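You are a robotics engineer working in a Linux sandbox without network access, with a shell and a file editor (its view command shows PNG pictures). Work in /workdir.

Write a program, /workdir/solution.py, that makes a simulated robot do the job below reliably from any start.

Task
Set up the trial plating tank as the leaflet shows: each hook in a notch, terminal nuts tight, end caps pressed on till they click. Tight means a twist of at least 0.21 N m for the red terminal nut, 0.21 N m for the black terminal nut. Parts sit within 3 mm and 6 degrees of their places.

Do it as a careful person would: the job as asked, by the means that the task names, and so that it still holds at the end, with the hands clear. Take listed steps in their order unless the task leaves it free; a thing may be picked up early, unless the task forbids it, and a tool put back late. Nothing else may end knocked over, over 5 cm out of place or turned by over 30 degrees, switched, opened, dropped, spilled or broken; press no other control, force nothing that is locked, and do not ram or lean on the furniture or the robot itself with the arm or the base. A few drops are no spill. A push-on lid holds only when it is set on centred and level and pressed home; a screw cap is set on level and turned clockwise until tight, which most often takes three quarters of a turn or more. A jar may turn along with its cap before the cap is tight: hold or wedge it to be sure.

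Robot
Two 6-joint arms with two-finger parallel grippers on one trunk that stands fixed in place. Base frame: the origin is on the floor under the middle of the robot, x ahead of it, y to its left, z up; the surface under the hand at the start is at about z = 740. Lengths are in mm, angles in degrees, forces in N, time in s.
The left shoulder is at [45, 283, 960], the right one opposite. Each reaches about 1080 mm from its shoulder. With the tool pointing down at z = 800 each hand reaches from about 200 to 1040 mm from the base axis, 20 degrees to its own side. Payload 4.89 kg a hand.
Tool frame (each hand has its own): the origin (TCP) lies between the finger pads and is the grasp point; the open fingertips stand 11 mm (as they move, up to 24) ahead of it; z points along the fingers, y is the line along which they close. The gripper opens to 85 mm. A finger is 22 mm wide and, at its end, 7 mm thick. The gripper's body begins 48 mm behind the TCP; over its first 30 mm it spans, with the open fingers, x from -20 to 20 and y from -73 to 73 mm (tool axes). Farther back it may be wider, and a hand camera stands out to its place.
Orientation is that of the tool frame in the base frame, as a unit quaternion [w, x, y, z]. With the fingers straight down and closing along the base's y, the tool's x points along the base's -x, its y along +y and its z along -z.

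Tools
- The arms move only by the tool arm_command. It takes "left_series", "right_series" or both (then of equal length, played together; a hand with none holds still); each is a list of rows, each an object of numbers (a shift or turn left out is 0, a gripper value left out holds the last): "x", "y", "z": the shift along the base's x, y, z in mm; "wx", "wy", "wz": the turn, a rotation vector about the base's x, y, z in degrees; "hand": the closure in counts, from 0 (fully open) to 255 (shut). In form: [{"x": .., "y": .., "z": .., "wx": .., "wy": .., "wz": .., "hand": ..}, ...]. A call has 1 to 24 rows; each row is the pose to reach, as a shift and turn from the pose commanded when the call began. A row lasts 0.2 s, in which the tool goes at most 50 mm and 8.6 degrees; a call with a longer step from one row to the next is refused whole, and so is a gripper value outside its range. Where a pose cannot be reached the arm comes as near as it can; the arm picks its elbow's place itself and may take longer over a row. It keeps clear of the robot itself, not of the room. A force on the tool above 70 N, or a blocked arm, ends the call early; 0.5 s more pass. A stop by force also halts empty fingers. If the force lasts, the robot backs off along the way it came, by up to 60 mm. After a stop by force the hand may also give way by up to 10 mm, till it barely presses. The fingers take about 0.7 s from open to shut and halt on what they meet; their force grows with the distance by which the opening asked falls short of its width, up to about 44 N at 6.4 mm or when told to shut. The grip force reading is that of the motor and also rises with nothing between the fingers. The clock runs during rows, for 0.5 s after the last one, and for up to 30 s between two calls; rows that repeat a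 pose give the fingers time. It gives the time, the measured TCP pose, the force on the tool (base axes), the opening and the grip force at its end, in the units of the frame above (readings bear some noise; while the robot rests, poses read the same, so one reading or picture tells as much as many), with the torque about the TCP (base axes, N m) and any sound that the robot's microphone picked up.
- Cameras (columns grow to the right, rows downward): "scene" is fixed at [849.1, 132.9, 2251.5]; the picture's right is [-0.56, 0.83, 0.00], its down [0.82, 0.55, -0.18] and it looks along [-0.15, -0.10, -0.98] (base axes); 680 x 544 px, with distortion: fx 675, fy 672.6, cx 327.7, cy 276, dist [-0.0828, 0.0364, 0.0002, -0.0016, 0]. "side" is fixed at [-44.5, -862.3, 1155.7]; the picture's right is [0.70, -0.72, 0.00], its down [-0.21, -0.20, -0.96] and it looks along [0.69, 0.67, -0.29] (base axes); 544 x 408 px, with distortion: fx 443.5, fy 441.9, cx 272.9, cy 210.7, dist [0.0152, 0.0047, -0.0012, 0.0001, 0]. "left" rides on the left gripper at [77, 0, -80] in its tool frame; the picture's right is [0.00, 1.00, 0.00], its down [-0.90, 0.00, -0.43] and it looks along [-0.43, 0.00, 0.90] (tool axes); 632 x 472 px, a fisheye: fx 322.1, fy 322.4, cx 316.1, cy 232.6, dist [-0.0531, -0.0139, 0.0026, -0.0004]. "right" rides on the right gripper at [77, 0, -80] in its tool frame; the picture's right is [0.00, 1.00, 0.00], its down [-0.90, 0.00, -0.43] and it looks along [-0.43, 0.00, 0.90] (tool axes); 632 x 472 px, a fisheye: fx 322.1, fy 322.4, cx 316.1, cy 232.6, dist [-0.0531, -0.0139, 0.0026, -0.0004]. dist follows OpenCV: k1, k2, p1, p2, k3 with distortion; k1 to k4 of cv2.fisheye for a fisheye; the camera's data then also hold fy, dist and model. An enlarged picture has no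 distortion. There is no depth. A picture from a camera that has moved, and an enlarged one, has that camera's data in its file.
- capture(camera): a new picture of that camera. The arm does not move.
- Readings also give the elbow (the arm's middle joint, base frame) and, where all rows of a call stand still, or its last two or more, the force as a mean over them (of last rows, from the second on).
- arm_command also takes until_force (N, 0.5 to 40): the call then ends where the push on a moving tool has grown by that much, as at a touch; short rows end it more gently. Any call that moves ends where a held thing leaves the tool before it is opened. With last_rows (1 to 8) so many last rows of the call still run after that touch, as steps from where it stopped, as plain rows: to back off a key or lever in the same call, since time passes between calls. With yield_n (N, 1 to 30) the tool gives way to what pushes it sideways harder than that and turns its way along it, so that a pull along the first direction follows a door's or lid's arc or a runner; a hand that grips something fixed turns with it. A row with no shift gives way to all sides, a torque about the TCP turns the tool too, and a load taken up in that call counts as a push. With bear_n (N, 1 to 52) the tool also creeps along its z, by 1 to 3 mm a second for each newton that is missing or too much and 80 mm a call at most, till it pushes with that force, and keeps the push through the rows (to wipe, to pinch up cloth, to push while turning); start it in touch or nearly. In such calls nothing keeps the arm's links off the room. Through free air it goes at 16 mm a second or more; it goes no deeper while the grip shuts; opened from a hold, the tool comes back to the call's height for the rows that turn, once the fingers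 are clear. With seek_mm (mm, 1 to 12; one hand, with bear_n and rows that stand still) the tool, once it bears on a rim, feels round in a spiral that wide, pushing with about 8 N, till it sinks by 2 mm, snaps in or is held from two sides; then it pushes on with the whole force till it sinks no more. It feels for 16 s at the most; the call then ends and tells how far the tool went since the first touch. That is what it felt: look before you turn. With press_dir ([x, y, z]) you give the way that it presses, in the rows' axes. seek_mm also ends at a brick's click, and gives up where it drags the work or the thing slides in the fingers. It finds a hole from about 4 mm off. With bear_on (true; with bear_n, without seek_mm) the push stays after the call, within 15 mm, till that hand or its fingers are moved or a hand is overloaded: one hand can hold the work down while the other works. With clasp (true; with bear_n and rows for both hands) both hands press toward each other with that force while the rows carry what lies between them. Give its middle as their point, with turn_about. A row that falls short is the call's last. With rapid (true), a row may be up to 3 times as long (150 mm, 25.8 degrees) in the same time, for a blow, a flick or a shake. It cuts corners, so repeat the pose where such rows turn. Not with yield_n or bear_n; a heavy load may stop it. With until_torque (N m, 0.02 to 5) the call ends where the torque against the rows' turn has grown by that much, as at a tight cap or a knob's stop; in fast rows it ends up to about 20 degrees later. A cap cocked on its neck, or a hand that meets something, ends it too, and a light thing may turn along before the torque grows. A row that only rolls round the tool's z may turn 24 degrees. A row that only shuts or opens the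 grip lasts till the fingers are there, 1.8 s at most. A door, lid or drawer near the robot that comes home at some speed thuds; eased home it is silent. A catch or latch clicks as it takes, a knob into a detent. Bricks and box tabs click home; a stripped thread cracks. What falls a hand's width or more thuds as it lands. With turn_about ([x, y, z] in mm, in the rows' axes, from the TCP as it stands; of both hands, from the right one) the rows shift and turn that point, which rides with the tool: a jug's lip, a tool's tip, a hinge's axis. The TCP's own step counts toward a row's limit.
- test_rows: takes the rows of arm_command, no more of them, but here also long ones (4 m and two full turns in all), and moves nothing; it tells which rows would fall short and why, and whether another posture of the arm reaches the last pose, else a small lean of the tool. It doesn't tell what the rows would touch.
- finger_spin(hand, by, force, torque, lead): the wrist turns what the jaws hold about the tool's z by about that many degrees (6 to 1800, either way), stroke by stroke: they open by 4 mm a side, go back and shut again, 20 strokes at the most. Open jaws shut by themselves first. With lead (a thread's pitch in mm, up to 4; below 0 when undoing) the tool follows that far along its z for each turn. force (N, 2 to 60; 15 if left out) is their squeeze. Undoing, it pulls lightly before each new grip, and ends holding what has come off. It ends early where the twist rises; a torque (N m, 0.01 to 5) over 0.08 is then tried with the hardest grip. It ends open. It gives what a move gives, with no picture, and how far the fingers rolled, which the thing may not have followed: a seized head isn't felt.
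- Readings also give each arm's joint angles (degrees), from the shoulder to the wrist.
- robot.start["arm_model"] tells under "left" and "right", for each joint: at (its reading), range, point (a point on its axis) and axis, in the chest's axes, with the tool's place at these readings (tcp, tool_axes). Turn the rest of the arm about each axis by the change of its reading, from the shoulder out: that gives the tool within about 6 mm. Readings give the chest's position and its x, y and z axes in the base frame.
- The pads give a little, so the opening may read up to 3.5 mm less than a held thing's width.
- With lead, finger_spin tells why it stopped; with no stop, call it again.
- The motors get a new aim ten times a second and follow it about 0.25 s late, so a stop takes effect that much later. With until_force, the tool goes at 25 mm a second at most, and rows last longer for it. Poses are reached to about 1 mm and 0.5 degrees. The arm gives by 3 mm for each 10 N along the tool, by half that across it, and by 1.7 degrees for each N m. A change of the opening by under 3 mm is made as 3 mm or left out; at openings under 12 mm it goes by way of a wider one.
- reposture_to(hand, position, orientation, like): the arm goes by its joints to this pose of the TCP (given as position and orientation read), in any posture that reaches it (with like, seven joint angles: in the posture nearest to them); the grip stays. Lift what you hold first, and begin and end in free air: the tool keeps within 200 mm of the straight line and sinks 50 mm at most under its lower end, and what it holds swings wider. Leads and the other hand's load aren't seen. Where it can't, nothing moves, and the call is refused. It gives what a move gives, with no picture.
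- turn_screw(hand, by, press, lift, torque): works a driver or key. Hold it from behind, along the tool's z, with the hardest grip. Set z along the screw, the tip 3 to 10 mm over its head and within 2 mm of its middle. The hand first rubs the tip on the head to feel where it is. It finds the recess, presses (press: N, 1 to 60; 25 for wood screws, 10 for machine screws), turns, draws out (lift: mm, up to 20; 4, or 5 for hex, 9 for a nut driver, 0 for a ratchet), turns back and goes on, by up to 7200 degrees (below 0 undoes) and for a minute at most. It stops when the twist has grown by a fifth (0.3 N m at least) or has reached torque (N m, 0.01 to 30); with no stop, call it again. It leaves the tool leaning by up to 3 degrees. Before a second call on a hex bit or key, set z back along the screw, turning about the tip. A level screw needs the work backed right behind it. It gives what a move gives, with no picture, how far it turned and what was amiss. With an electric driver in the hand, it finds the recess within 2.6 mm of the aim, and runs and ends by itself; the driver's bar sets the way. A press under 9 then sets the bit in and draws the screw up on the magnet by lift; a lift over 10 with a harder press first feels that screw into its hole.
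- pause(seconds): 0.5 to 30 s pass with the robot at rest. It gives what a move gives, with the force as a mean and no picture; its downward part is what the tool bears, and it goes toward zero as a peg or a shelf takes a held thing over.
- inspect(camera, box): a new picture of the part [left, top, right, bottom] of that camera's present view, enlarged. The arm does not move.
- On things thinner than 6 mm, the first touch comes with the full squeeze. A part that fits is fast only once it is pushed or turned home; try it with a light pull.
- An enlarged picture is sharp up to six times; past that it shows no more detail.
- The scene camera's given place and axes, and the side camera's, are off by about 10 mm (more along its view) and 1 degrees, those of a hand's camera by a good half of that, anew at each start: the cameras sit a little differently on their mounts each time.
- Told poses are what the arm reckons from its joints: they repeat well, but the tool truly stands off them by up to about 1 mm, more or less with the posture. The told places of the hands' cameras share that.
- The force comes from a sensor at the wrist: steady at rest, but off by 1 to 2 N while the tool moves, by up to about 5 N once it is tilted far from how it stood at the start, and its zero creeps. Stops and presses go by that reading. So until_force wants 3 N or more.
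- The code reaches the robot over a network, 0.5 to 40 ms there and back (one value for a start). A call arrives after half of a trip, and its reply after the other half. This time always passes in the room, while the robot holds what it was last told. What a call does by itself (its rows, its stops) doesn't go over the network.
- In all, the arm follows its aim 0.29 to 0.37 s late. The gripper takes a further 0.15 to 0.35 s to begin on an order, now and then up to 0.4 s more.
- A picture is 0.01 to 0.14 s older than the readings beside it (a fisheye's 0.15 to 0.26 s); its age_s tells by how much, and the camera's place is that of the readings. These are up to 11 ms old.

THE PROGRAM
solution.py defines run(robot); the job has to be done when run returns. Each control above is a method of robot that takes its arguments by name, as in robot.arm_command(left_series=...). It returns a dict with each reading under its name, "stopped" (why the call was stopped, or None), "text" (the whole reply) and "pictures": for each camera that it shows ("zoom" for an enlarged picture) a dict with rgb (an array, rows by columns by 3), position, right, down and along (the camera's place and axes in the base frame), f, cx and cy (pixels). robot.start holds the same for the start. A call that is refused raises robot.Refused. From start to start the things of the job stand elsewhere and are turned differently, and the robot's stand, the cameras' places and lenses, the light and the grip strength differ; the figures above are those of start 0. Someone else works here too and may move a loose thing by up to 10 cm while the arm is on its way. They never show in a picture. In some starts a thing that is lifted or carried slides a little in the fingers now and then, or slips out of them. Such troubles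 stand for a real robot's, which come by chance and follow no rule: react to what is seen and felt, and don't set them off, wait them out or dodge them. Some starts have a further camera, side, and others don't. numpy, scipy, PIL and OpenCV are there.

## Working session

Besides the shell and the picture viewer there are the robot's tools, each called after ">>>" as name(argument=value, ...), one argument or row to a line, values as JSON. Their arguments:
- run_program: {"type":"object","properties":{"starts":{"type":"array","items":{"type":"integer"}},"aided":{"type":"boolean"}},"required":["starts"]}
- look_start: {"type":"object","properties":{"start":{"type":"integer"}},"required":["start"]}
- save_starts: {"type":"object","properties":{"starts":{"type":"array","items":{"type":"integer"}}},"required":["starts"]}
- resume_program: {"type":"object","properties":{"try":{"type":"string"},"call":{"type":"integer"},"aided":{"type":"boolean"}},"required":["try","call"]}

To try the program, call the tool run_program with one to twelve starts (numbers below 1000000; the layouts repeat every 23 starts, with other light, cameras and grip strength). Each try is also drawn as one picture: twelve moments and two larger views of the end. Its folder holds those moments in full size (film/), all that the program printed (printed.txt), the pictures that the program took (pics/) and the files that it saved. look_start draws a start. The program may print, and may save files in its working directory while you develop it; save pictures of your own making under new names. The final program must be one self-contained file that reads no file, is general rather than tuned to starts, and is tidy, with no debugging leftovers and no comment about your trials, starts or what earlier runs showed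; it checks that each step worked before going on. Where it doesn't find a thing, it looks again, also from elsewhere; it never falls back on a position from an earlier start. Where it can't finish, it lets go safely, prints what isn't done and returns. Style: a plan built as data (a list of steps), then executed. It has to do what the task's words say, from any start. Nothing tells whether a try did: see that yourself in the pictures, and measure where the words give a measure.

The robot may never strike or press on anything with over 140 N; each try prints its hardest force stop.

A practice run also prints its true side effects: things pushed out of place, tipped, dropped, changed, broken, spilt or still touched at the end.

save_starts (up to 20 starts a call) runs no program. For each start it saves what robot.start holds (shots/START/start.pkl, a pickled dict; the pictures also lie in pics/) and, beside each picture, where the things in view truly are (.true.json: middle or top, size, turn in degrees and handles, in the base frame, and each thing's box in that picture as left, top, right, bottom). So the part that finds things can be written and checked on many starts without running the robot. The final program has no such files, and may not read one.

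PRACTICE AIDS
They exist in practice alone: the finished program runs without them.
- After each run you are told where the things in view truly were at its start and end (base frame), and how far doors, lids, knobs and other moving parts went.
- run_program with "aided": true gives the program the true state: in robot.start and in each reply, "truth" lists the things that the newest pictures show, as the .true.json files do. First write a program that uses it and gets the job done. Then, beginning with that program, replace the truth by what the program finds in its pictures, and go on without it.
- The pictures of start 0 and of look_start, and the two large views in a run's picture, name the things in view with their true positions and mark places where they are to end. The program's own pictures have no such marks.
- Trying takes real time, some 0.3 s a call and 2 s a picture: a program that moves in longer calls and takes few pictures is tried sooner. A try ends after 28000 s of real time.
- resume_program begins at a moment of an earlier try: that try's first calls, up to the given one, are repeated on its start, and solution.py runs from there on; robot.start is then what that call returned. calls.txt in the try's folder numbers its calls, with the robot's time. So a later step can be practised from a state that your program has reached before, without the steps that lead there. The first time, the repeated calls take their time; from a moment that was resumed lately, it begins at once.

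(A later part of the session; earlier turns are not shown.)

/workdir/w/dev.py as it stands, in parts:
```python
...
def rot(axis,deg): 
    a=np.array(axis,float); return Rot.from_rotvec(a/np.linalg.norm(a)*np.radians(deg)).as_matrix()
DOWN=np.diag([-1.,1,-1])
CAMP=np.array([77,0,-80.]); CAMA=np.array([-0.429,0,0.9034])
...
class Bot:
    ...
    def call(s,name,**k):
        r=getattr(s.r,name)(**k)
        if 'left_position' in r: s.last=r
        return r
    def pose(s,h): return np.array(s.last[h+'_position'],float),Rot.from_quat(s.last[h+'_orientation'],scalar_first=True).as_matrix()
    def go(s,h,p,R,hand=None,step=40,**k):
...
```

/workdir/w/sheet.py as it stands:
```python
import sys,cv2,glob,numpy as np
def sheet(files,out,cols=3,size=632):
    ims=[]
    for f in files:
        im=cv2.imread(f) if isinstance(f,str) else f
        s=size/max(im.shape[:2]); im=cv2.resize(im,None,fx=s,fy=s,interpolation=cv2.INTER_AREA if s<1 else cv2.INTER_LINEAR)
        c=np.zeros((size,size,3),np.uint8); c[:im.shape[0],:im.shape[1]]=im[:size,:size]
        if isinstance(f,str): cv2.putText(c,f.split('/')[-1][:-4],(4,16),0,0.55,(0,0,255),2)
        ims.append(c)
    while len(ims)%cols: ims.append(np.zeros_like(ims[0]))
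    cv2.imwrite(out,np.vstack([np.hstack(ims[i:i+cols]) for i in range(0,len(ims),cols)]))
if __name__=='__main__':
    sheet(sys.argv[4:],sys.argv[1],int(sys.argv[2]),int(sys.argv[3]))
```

View /workdir/w/a.png

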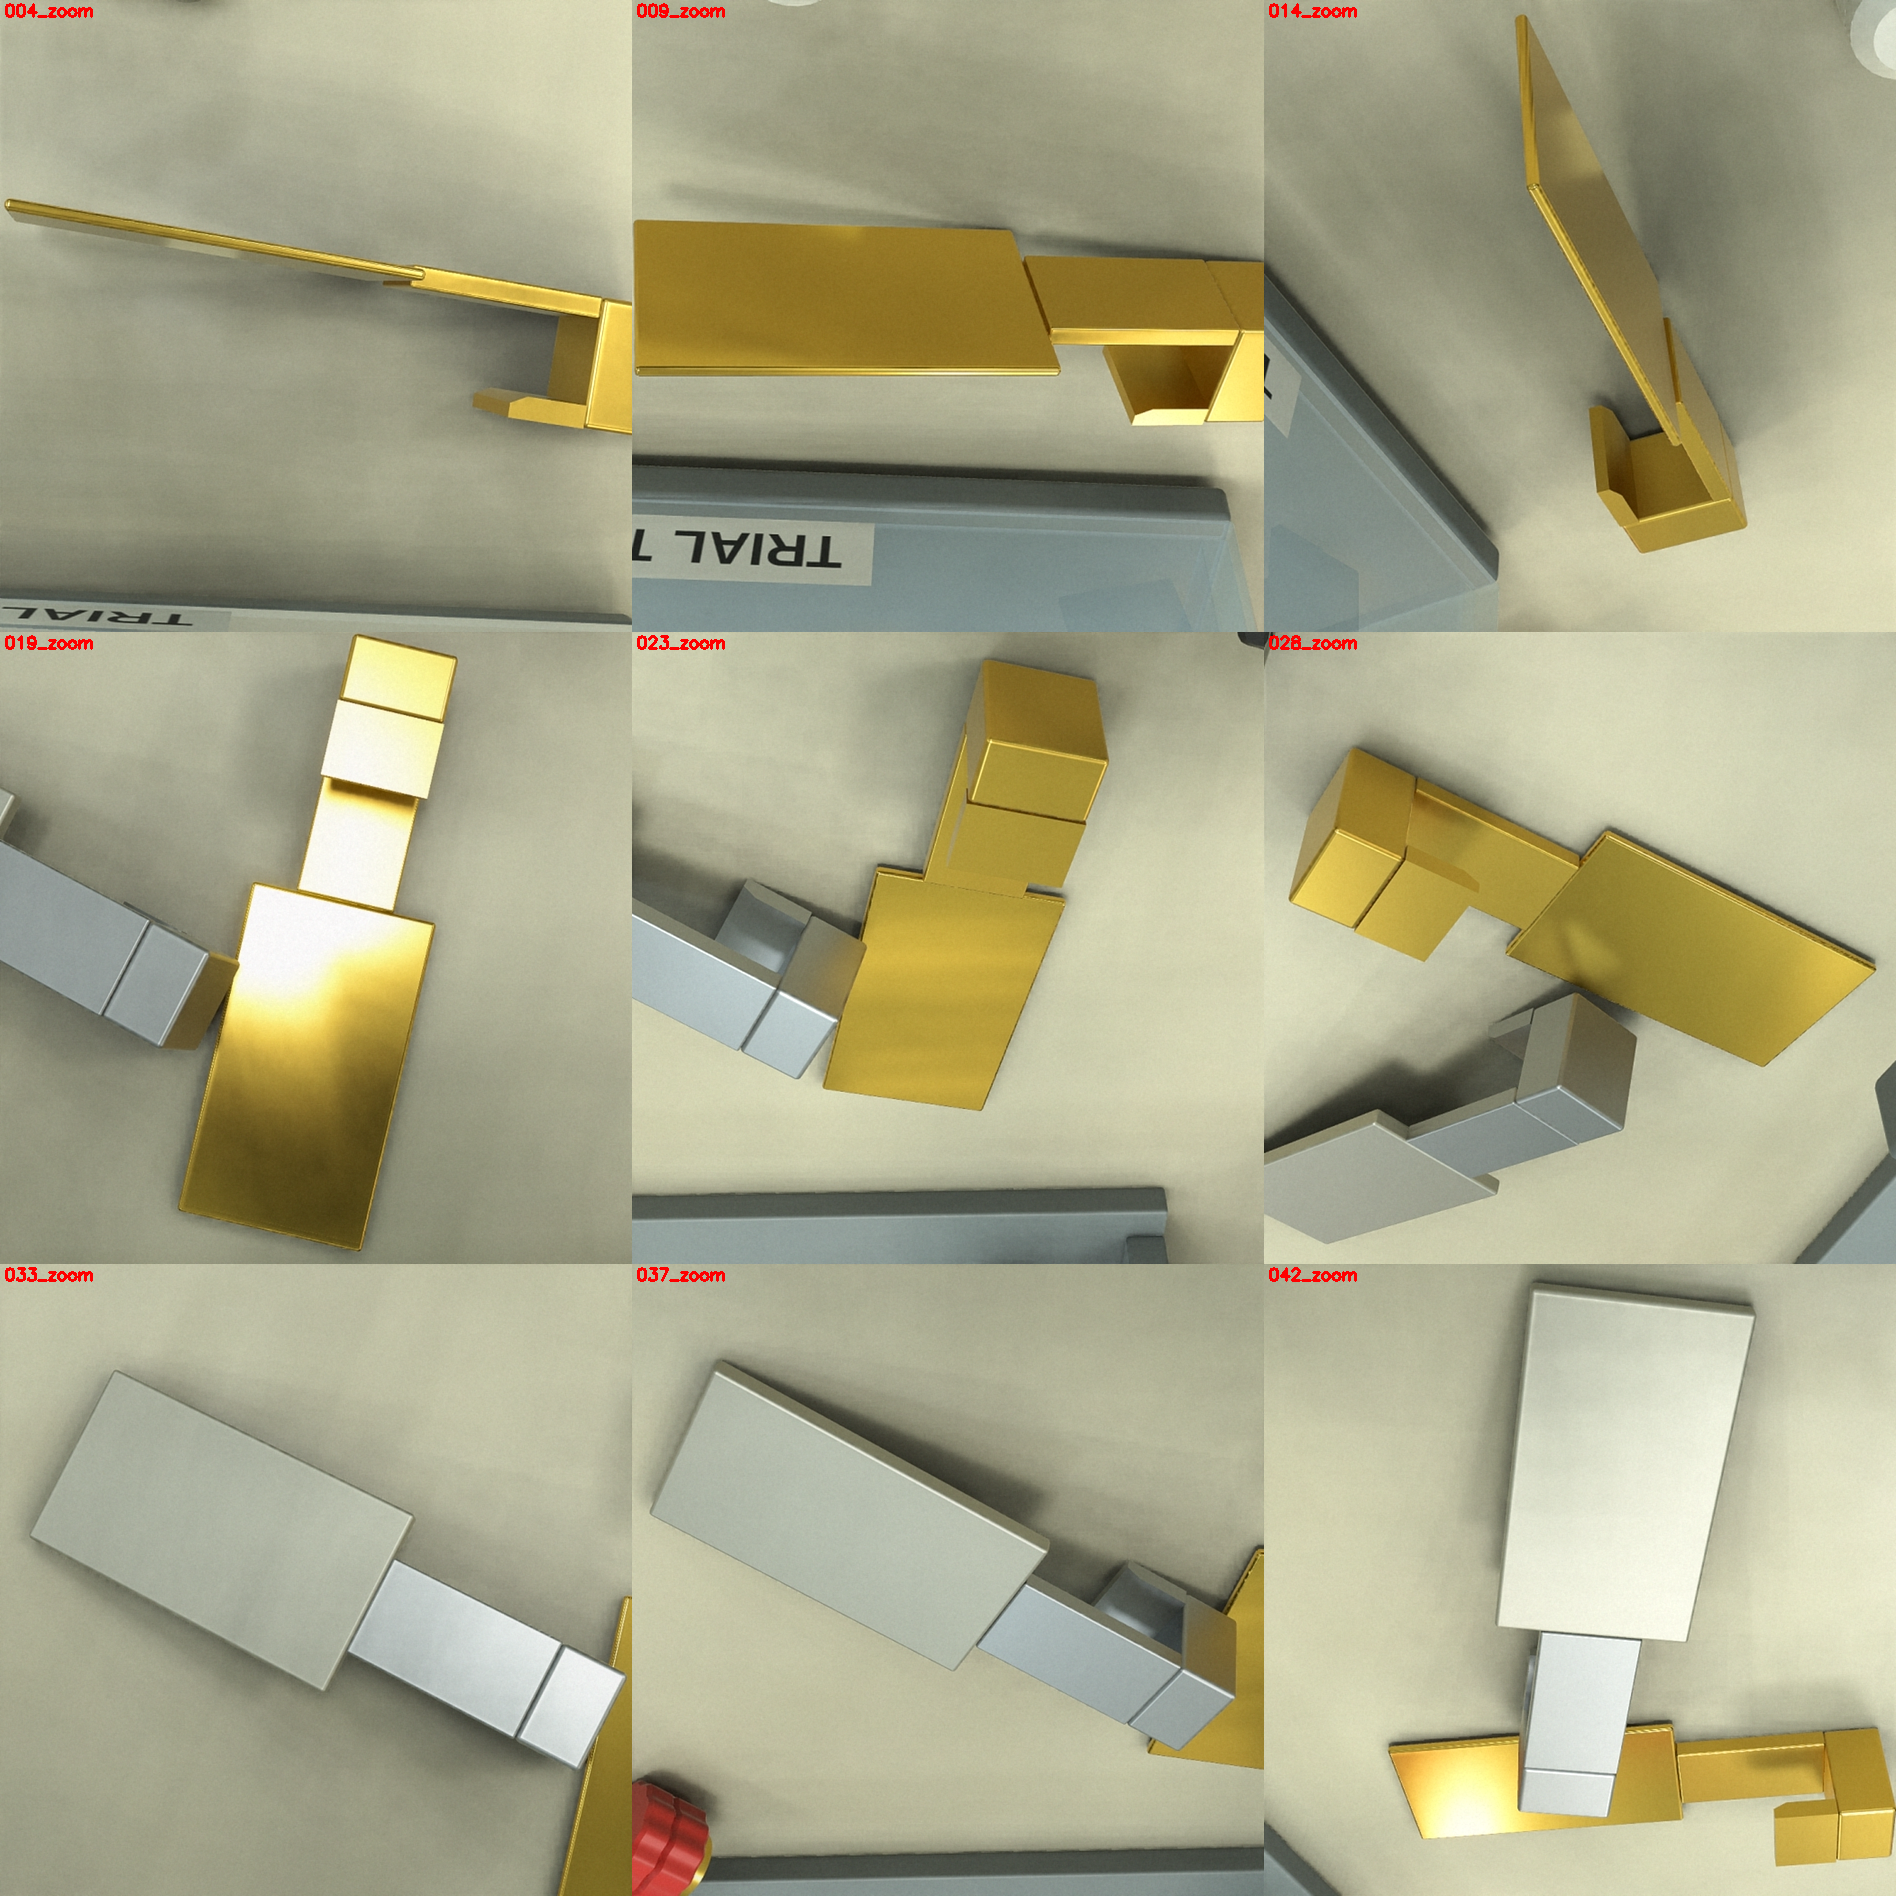

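View /workdir/w/b.png

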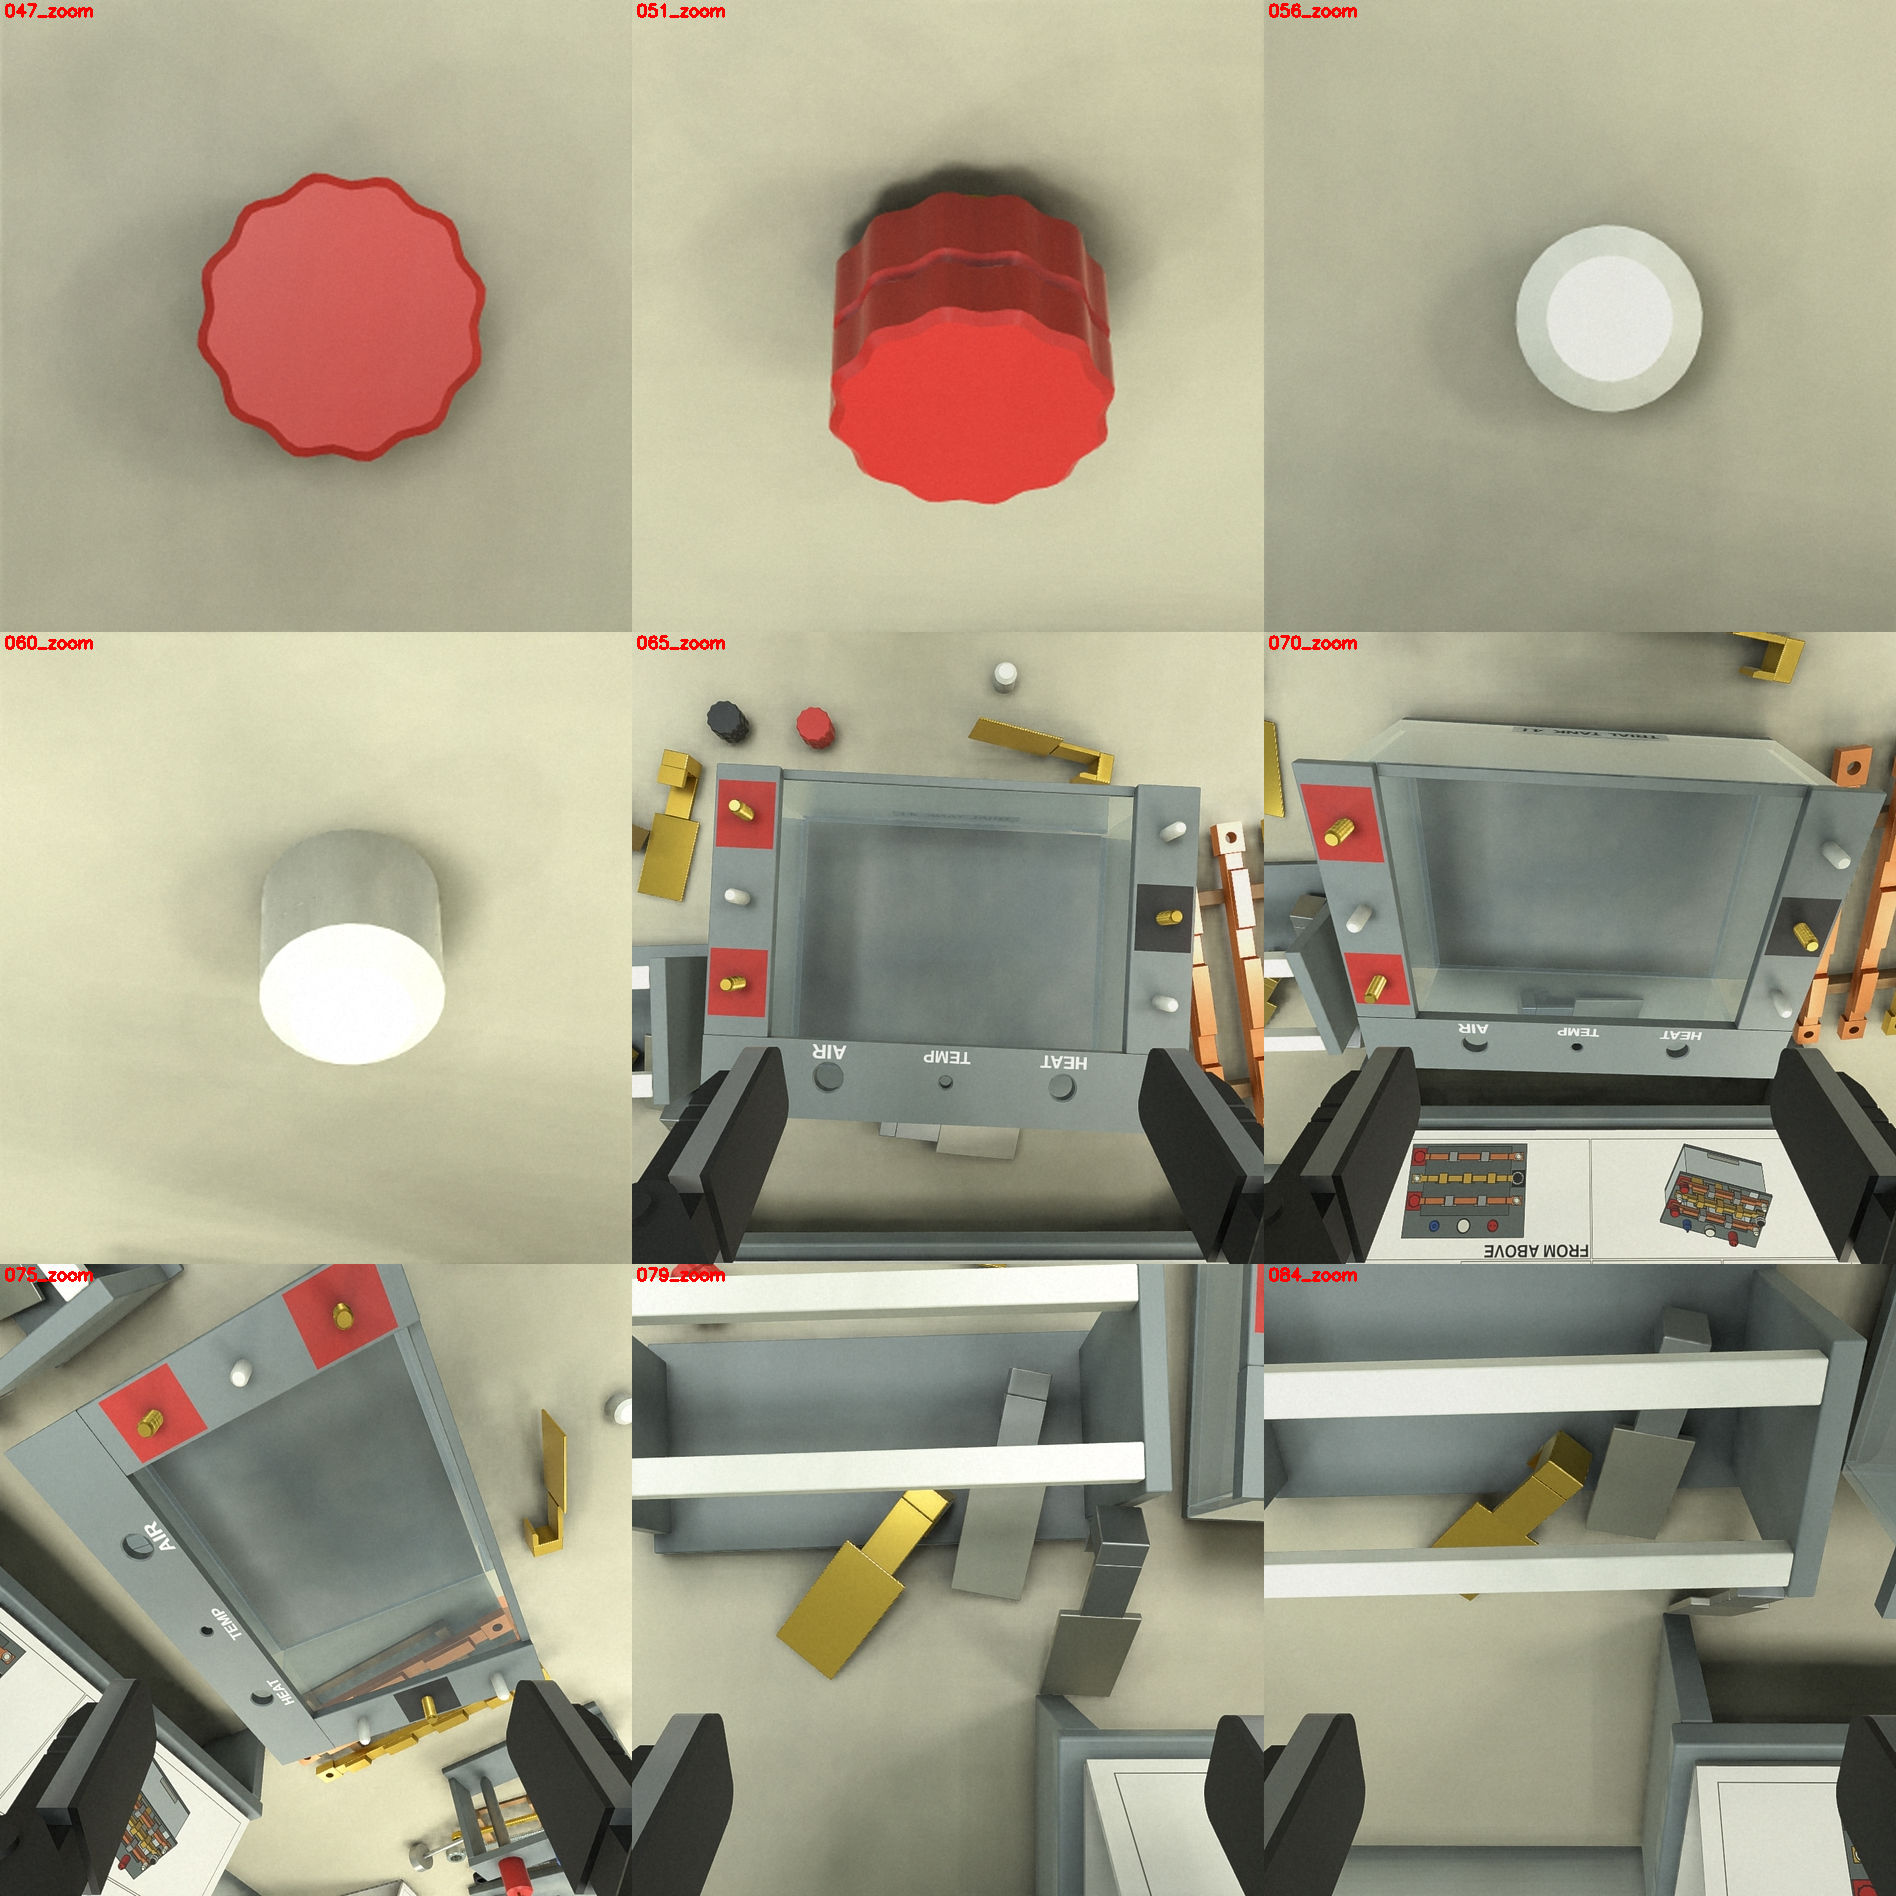

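View /workdir/w/c.png

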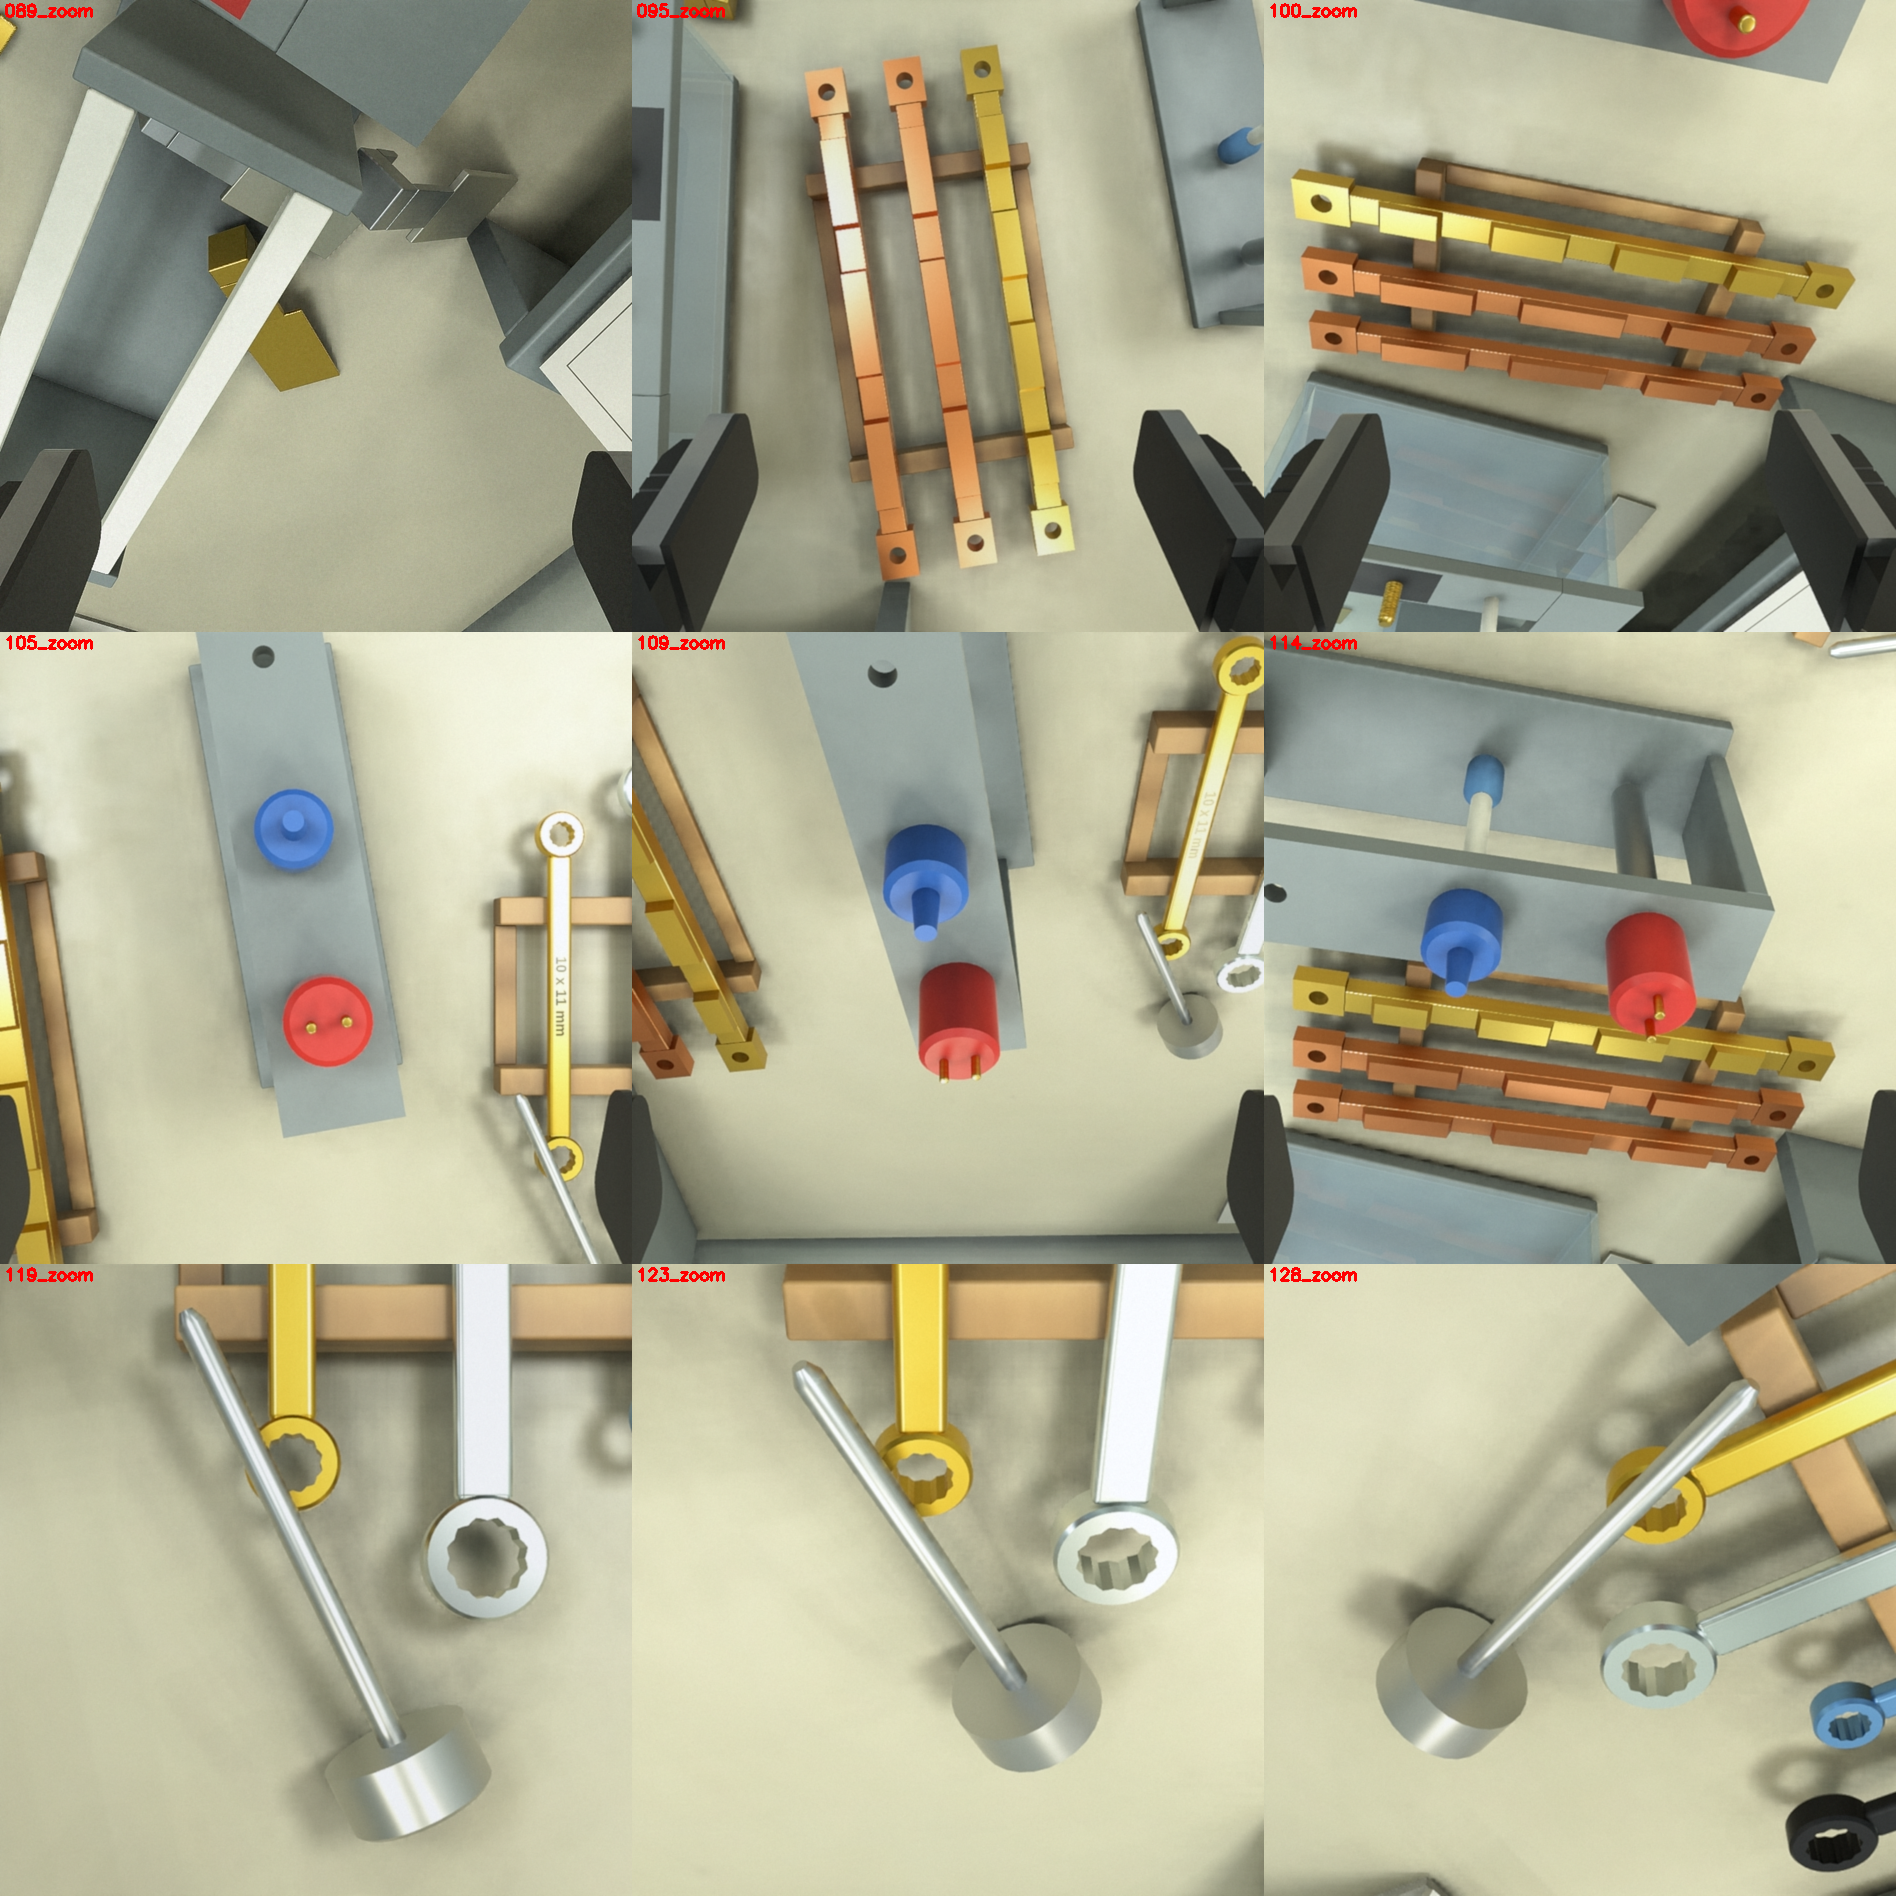

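```bash
cd /workdir; cat > w/e2.py <<'E'
def view(b,h,cam,target,yaw,box=(150,130,482,140)):
    """camera at cam; window centre (17 deg above the axis) aimed at target; tool heading yaw"""
    d=np.array(target,float)-cam; d/=np.linalg.norm(d)
    R=rot([0,0,1],yaw)@DOWN
    a=R@np.array([-np.sin(np.radians(8)),0,np.cos(np.radians(8))])
    ax=np.cross(a,d); ang=np.degrees(np.arcsin(np.linalg.norm(ax)))
    if ang>0.01: R=rot(ax,ang)@R
    b.go(h,np.array(cam)-R@CAMP,R); b.call('pause',seconds=0.5)
    r=b.r.inspect(camera=h,box=list(box))
    return (h,b.pose(h),b.last[h+'_joint angles'],r['pictures']['zoom'])
def run(robot):
    b=Bot(robot); t=time.time(); out=[]
    b.go('left',[450,450,1150],DOWN)
    for cam,T,yaw in [((420,-200,1200),(560,-150,740),0),((350,-380,1150),(600,-330,740),30),((420,-620,1150),(620,-420,740),60),((620,-600,1200),(740,-400,740),80),
                      ((600,-380,1250),(760,-380,740),0),((620,-150,1250),(760,-200,740),-30),((560,50,1230),(700,-120,740),-60),((380,-20,1150),(620,-130,740),-20),((450,-300,1150),(850,-150,900),10)]:
        out.append(view(b,'right',np.array(cam,float),T,yaw))
    b.go('right',[450,-450,1150],DOWN)
    for cam,T,yaw in [((420,200,1200),(560,200,740),0),((350,380,1150),(600,330,740),-30),((420,620,1150),(620,380,740),-60),((620,600,1200),(740,350,740),-80),
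                      ((600,380,1250),(760,330,740),0),((620,150,1250),(760,200,740),30),((560,-50,1230),(700,120,740),60),((380,20,1150),(620,130,740),20),((450,200,1150),(850,50,900),-10)]:
        out.append(view(b,'left',np.array(cam,float),T,yaw))
    for o in out: o[3].pop('rgb')
    pickle.dump(out,open('views.pkl','wb'))
    print(time.time()-t)
E
cat w/dev.py w/e2.py > solution.py
```

```text
(no output)
```

>>> run_program(
  starts=[0,1,17,6],
)

```text
start 0: the program ran to its end; ended at 59 s after 56 calls; force stops 0; side effects: none; picture: runs/006_start0/film.png
truly, at the start (base frame, mm): trial tank middle [613.0, -80.0, 811.0], turned 164.0 degrees; anode bar middle [657.0, 115.0, 761.0], turned 4.0 degrees; nickel anode middle [704.0, -585.0, 745.0], turned 16.0 degrees; nickel anode middle [797.0, -400.0, 750.0], turned -27.0 degrees; cathode bar middle [651.0, 382.0, 747.0], turned 175.0 degrees; brass test panel middle [486.0, -242.0, 744.0], turned 143.0 degrees; brass test panel middle [742.0, -289.0, 752.0], turned -88.0 degrees; brass test panel middle [477.0, -428.0, 744.0], turned 84.0 degrees; anode bar middle [654.0, 157.0, 761.0], turned 4.0 degrees; nickel anode middle [615.0, -500.0, 745.0], turned 51.0 degrees; nickel anode middle [736.0, -419.0, 753.0], turned -169.0 degrees; immersion heater middle [714.0, 291.0, 820.0], turned -86.0 degrees; stem thermometer middle [725.0, 228.0, 757.0], turned 51.0 degrees; air pipe middle [656.0, 287.0, 817.0], turned -86.0 degrees; red terminal nut middle [605.0, -284.0, 751.0], turned 76.0 degrees; end cap middle [414.0, -170.0, 749.0], turned 114.0 degrees
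truly, at the end (base frame, mm): trial tank middle [613.0, -80.0, 811.0], turned 164.0 degrees; anode bar middle [657.0, 115.0, 761.0], turned 4.0 degrees; nickel anode middle [704.0, -585.0, 745.0], turned 16.0 degrees; nickel anode middle [797.0, -400.0, 750.0], turned -27.0 degrees; cathode bar middle [651.0, 382.0, 747.0], turned 175.0 degrees; brass test panel middle [486.0, -242.0, 744.0], turned 143.0 degrees; brass test panel middle [742.0, -289.0, 752.0], turned -88.0 degrees; brass test panel middle [477.0, -428.0, 744.0], turned 84.0 degrees; anode bar middle [654.0, 157.0, 761.0], turned 4.0 degrees; nickel anode middle [615.0, -500.0, 745.0], turned 51.0 degrees; nickel anode middle [736.0, -419.0, 753.0], turned -169.0 degrees; immersion heater middle [714.0, 291.0, 820.0], turned -86.0 degrees; stem thermometer middle [725.0, 228.0, 757.0], turned 51.0 degrees; air pipe middle [656.0, 287.0, 817.0], turned -86.0 degrees; red terminal nut middle [605.0, -284.0, 751.0], turned 76.0 degrees; end cap middle [414.0, -170.0, 749.0], turned 114.0 degrees
27.945993185043335

start 1: the program ran to its end; ended at 56 s after 56 calls; force stops 0; side effects: none; picture: runs/006_start1/film.png
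truly, at the start (base frame, mm): trial tank middle [621.0, -178.0, 811.0], turned -93.0 degrees; anode bar middle [661.0, 22.0, 761.0], turned 8.0 degrees; nickel anode middle [768.0, -178.0, 745.0], turned -11.0 degrees; nickel anode middle [507.0, -483.0, 745.0], turned 153.0 degrees; cathode bar middle [649.0, 105.0, 761.0], turned 8.0 degrees; brass test panel middle [467.0, -106.0, 761.0], turned -99.0 degrees; brass test panel middle [745.0, -472.0, 750.0], turned -129.0 degrees; brass test panel middle [522.0, -407.0, 752.0], turned 78.0 degrees; anode bar middle [655.0, 64.0, 761.0], turned 8.0 degrees; nickel anode middle [764.0, -362.0, 779.0], turned -93.0 degrees; nickel anode middle [699.0, -401.0, 750.0], turned -100.0 degrees; immersion heater middle [624.0, 236.0, 820.0], turned -80.0 degrees; stem thermometer middle [716.0, 343.0, 762.0], turned -50.0 degrees; air pipe middle [567.0, 226.0, 817.0], turned -80.0 degrees; red terminal nut middle [442.0, -287.0, 751.0], turned 117.0 degrees; end cap middle [397.0, -133.0, 749.0], turned -99.0 degrees
truly, at the end (base frame, mm): trial tank middle [621.0, -178.0, 811.0], turned -93.0 degrees; anode bar middle [661.0, 22.0, 761.0], turned 8.0 degrees; nickel anode middle [768.0, -178.0, 745.0], turned -11.0 degrees; nickel anode middle [507.0, -483.0, 745.0], turned 153.0 degrees; cathode bar middle [649.0, 105.0, 761.0], turned 8.0 degrees; brass test panel middle [467.0, -106.0, 761.0], turned -99.0 degrees; brass test panel middle [745.0, -472.0, 750.0], turned -129.0 degrees; brass test panel middle [522.0, -407.0, 752.0], turned 78.0 degrees; anode bar middle [655.0, 64.0, 761.0], turned 8.0 degrees; nickel anode middle [764.0, -362.0, 779.0], turned -93.0 degrees; nickel anode middle [699.0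, -401.0, 750.0], turned -100.0 degrees; immersion heater middle [624.0, 236.0, 820.0], turned -80.0 degrees; stem thermometer middle [716.0, 343.0, 762.0], turned -50.0 degrees; air pipe middle [567.0, 226.0, 817.0], turned -80.0 degrees; red terminal nut middle [442.0, -287.0, 751.0], turned 117.0 degrees; end cap middle [397.0, -133.0, 749.0], turned -99.0 degrees
27.148807048797607

start 17: the program ran to its end; ended at 57 s after 56 calls; force stops 0; side effects: none; picture: runs/006_start17/film.png
truly, at the start (base frame, mm): trial tank middle [625.0, 30.0, 811.0], turned -90.0 degrees; anode bar middle [601.0, 222.0, 761.0], turned -1.0 degrees; nickel anode middle [420.0, -239.0, 745.0], turned -90.0 degrees; nickel anode middle [494.0, -59.0, 795.0], turned 114.0 degrees; cathode bar middle [603.0, 305.0, 761.0], turned -2.0 degrees; brass test panel middle [791.0, -181.0, 796.0], turned 98.0 degrees; brass test panel middle [752.0, 39.0, 794.0], turned -89.0 degrees; brass test panel middle [575.0, -221.0, 750.0], turned 97.0 degrees; anode bar middle [602.0, 264.0, 761.0], turned -1.0 degrees; nickel anode middle [770.0, -102.0, 745.0], turned 25.0 degrees; nickel anode middle [633.0, -348.0, 753.0], turned -40.0 degrees; immersion heater middle [679.0, 430.0, 820.0], turned -101.0 degrees; stem thermometer middle [692.0, 357.0, 750.0], turned 44.0 degrees; air pipe middle [622.0, 441.0, 817.0], turned -101.0 degrees; red terminal nut middle [382.0, -96.0, 751.0], turned -177.0 degrees; end cap middle [410.0, 76.0, 749.0], turned -35.0 degrees
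truly, at the end (base frame, mm): trial tank middle [625.0, 30.0, 811.0], turned -90.0 degrees; anode bar middle [601.0, 222.0, 761.0], turned -1.0 degrees; nickel anode middle [420.0, -239.0, 745.0], turned -90.0 degrees; nickel anode middle [494.0, -59.0, 795.0], turned 114.0 degrees; cathode bar middle [603.0, 305.0, 761.0], turned -2.0 degrees; brass test panel middle [791.0, -181.0, 796.0], turned 98.0 degrees; brass test panel middle [752.0, 39.0, 794.0], turned -89.0 degrees; brass test panel middle [575.0, -221.0, 750.0], turned 97.0 degrees; anode bar middle [602.0, 264.0, 761.0], turned -1.0 degrees; nickel anode middle [770.0, -102.0, 745.0], turned 25.0 degrees; nickel anode middle [633.0, -348.0, 753.0], turned -40.0 degrees; immersion heater middle [679.0, 430.0, 820.0], turned -101.0 degrees; stem thermometer middle [692.0, 357.0, 750.0], turned 44.0 degrees; air pipe middle [622.0, 441.0, 817.0], turned -101.0 degrees; red terminal nut middle [382.0, -96.0, 751.0], turned -177.0 degrees; end cap middle [410.0, 76.0, 749.0], turned -35.0 degrees
27.474137544631958

start 6: the program ran to its end; ended at 57 s after 56 calls; force stops 0; side effects: none; picture: runs/006_start6/film.png
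truly, at the start (base frame, mm): trial tank middle [825.0, 30.0, 811.0], turned -90.0 degrees; anode bar middle [851.0, 237.0, 761.0], turned 6.0 degrees; nickel anode middle [1048.0, -312.0, 745.0], turned 72.0 degrees; nickel anode middle [650.0, -37.0, 745.0], turned -112.0 degrees; cathode bar middle [843.0, 320.0, 761.0], turned 6.0 degrees; brass test panel middle [970.0, -71.0, 744.0], turned -19.0 degrees; brass test panel middle [1005.0, -412.0, 761.0], turned 74.0 degrees; brass test panel middle [744.0, -191.0, 744.0], turned -160.0 degrees; anode bar middle [847.0, 279.0, 761.0], turned 6.0 degrees; nickel anode middle [769.0, -327.0, 745.0], turned -20.0 degrees; nickel anode middle [939.0, -406.0, 798.0], turned -139.0 degrees; immersion heater middle [916.0, 431.0, 820.0], turned -80.0 degrees; stem thermometer middle [804.0, 475.0, 796.0], turned 62.0 degrees; air pipe middle [859.0, 420.0, 817.0], turned -80.0 degrees; red terminal nut middle [631.0, 84.0, 751.0], turned 78.0 degrees; end cap middle [671.0, -151.0, 749.0], turned 176.0 degrees
truly, at the end (base frame, mm): trial tank middle [825.0, 30.0, 811.0], turned -90.0 degrees; anode bar middle [851.0, 237.0, 761.0], turned 6.0 degrees; nickel anode middle [1048.0, -312.0, 745.0], turned 72.0 degrees; nickel anode middle [650.0, -37.0, 745.0], turned -112.0 degrees; cathode bar middle [843.0, 320.0, 761.0], turned 6.0 degrees; brass test panel middle [970.0, -71.0, 744.0], turned -19.0 degrees; brass test panel middle [1005.0, -412.0, 761.0], turned 74.0 degrees; brass test panel middle [744.0, -191.0, 744.0], turned -160.0 degrees; anode bar middle [847.0, 279.0, 761.0], turned 6.0 degrees; nickel anode middle [769.0, -327.0, 745.0], turned -20.0 degrees; nickel anode middle [939.0, -406.0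, 798.0], turned -139.0 degrees; immersion heater middle [916.0, 431.0, 820.0], turned -80.0 degrees; stem thermometer middle [804.0, 475.0, 796.0], turned 62.0 degrees; air pipe middle [859.0, 420.0, 817.0], turned -80.0 degrees; red terminal nut middle [631.0, 84.0, 751.0], turned 78.0 degrees; end cap middle [671.0, -151.0, 749.0], turned 176.0 degrees
26.641234397888184
```

```bash
cd /workdir; ls runs; d=$(ls -d runs/*start17|tail -1); ls $d; f=($d/pics/*zoom.png); python3 w/sheet.py w/a.png 3 632 ${f[@]:0:9}; cat ${f[0]%png}json
```

```text
003_start0
004_start0
005_start1
006_start0
006_start1
006_start17
006_start6
calls.txt
film
film.png
pics
printed.txt
solution.py
views.pkl
{"position": [420.7, -198.3, 1199.9], "right": [-0.0197, 0.9949, 0.099], "down": [0.8244, -0.0398, 0.5646], "along": [0.5656, 0.0927, -0.8195], "f": 520.8, "cx": 316.1, "cy": 490.7, "age_s": 0.231}
```

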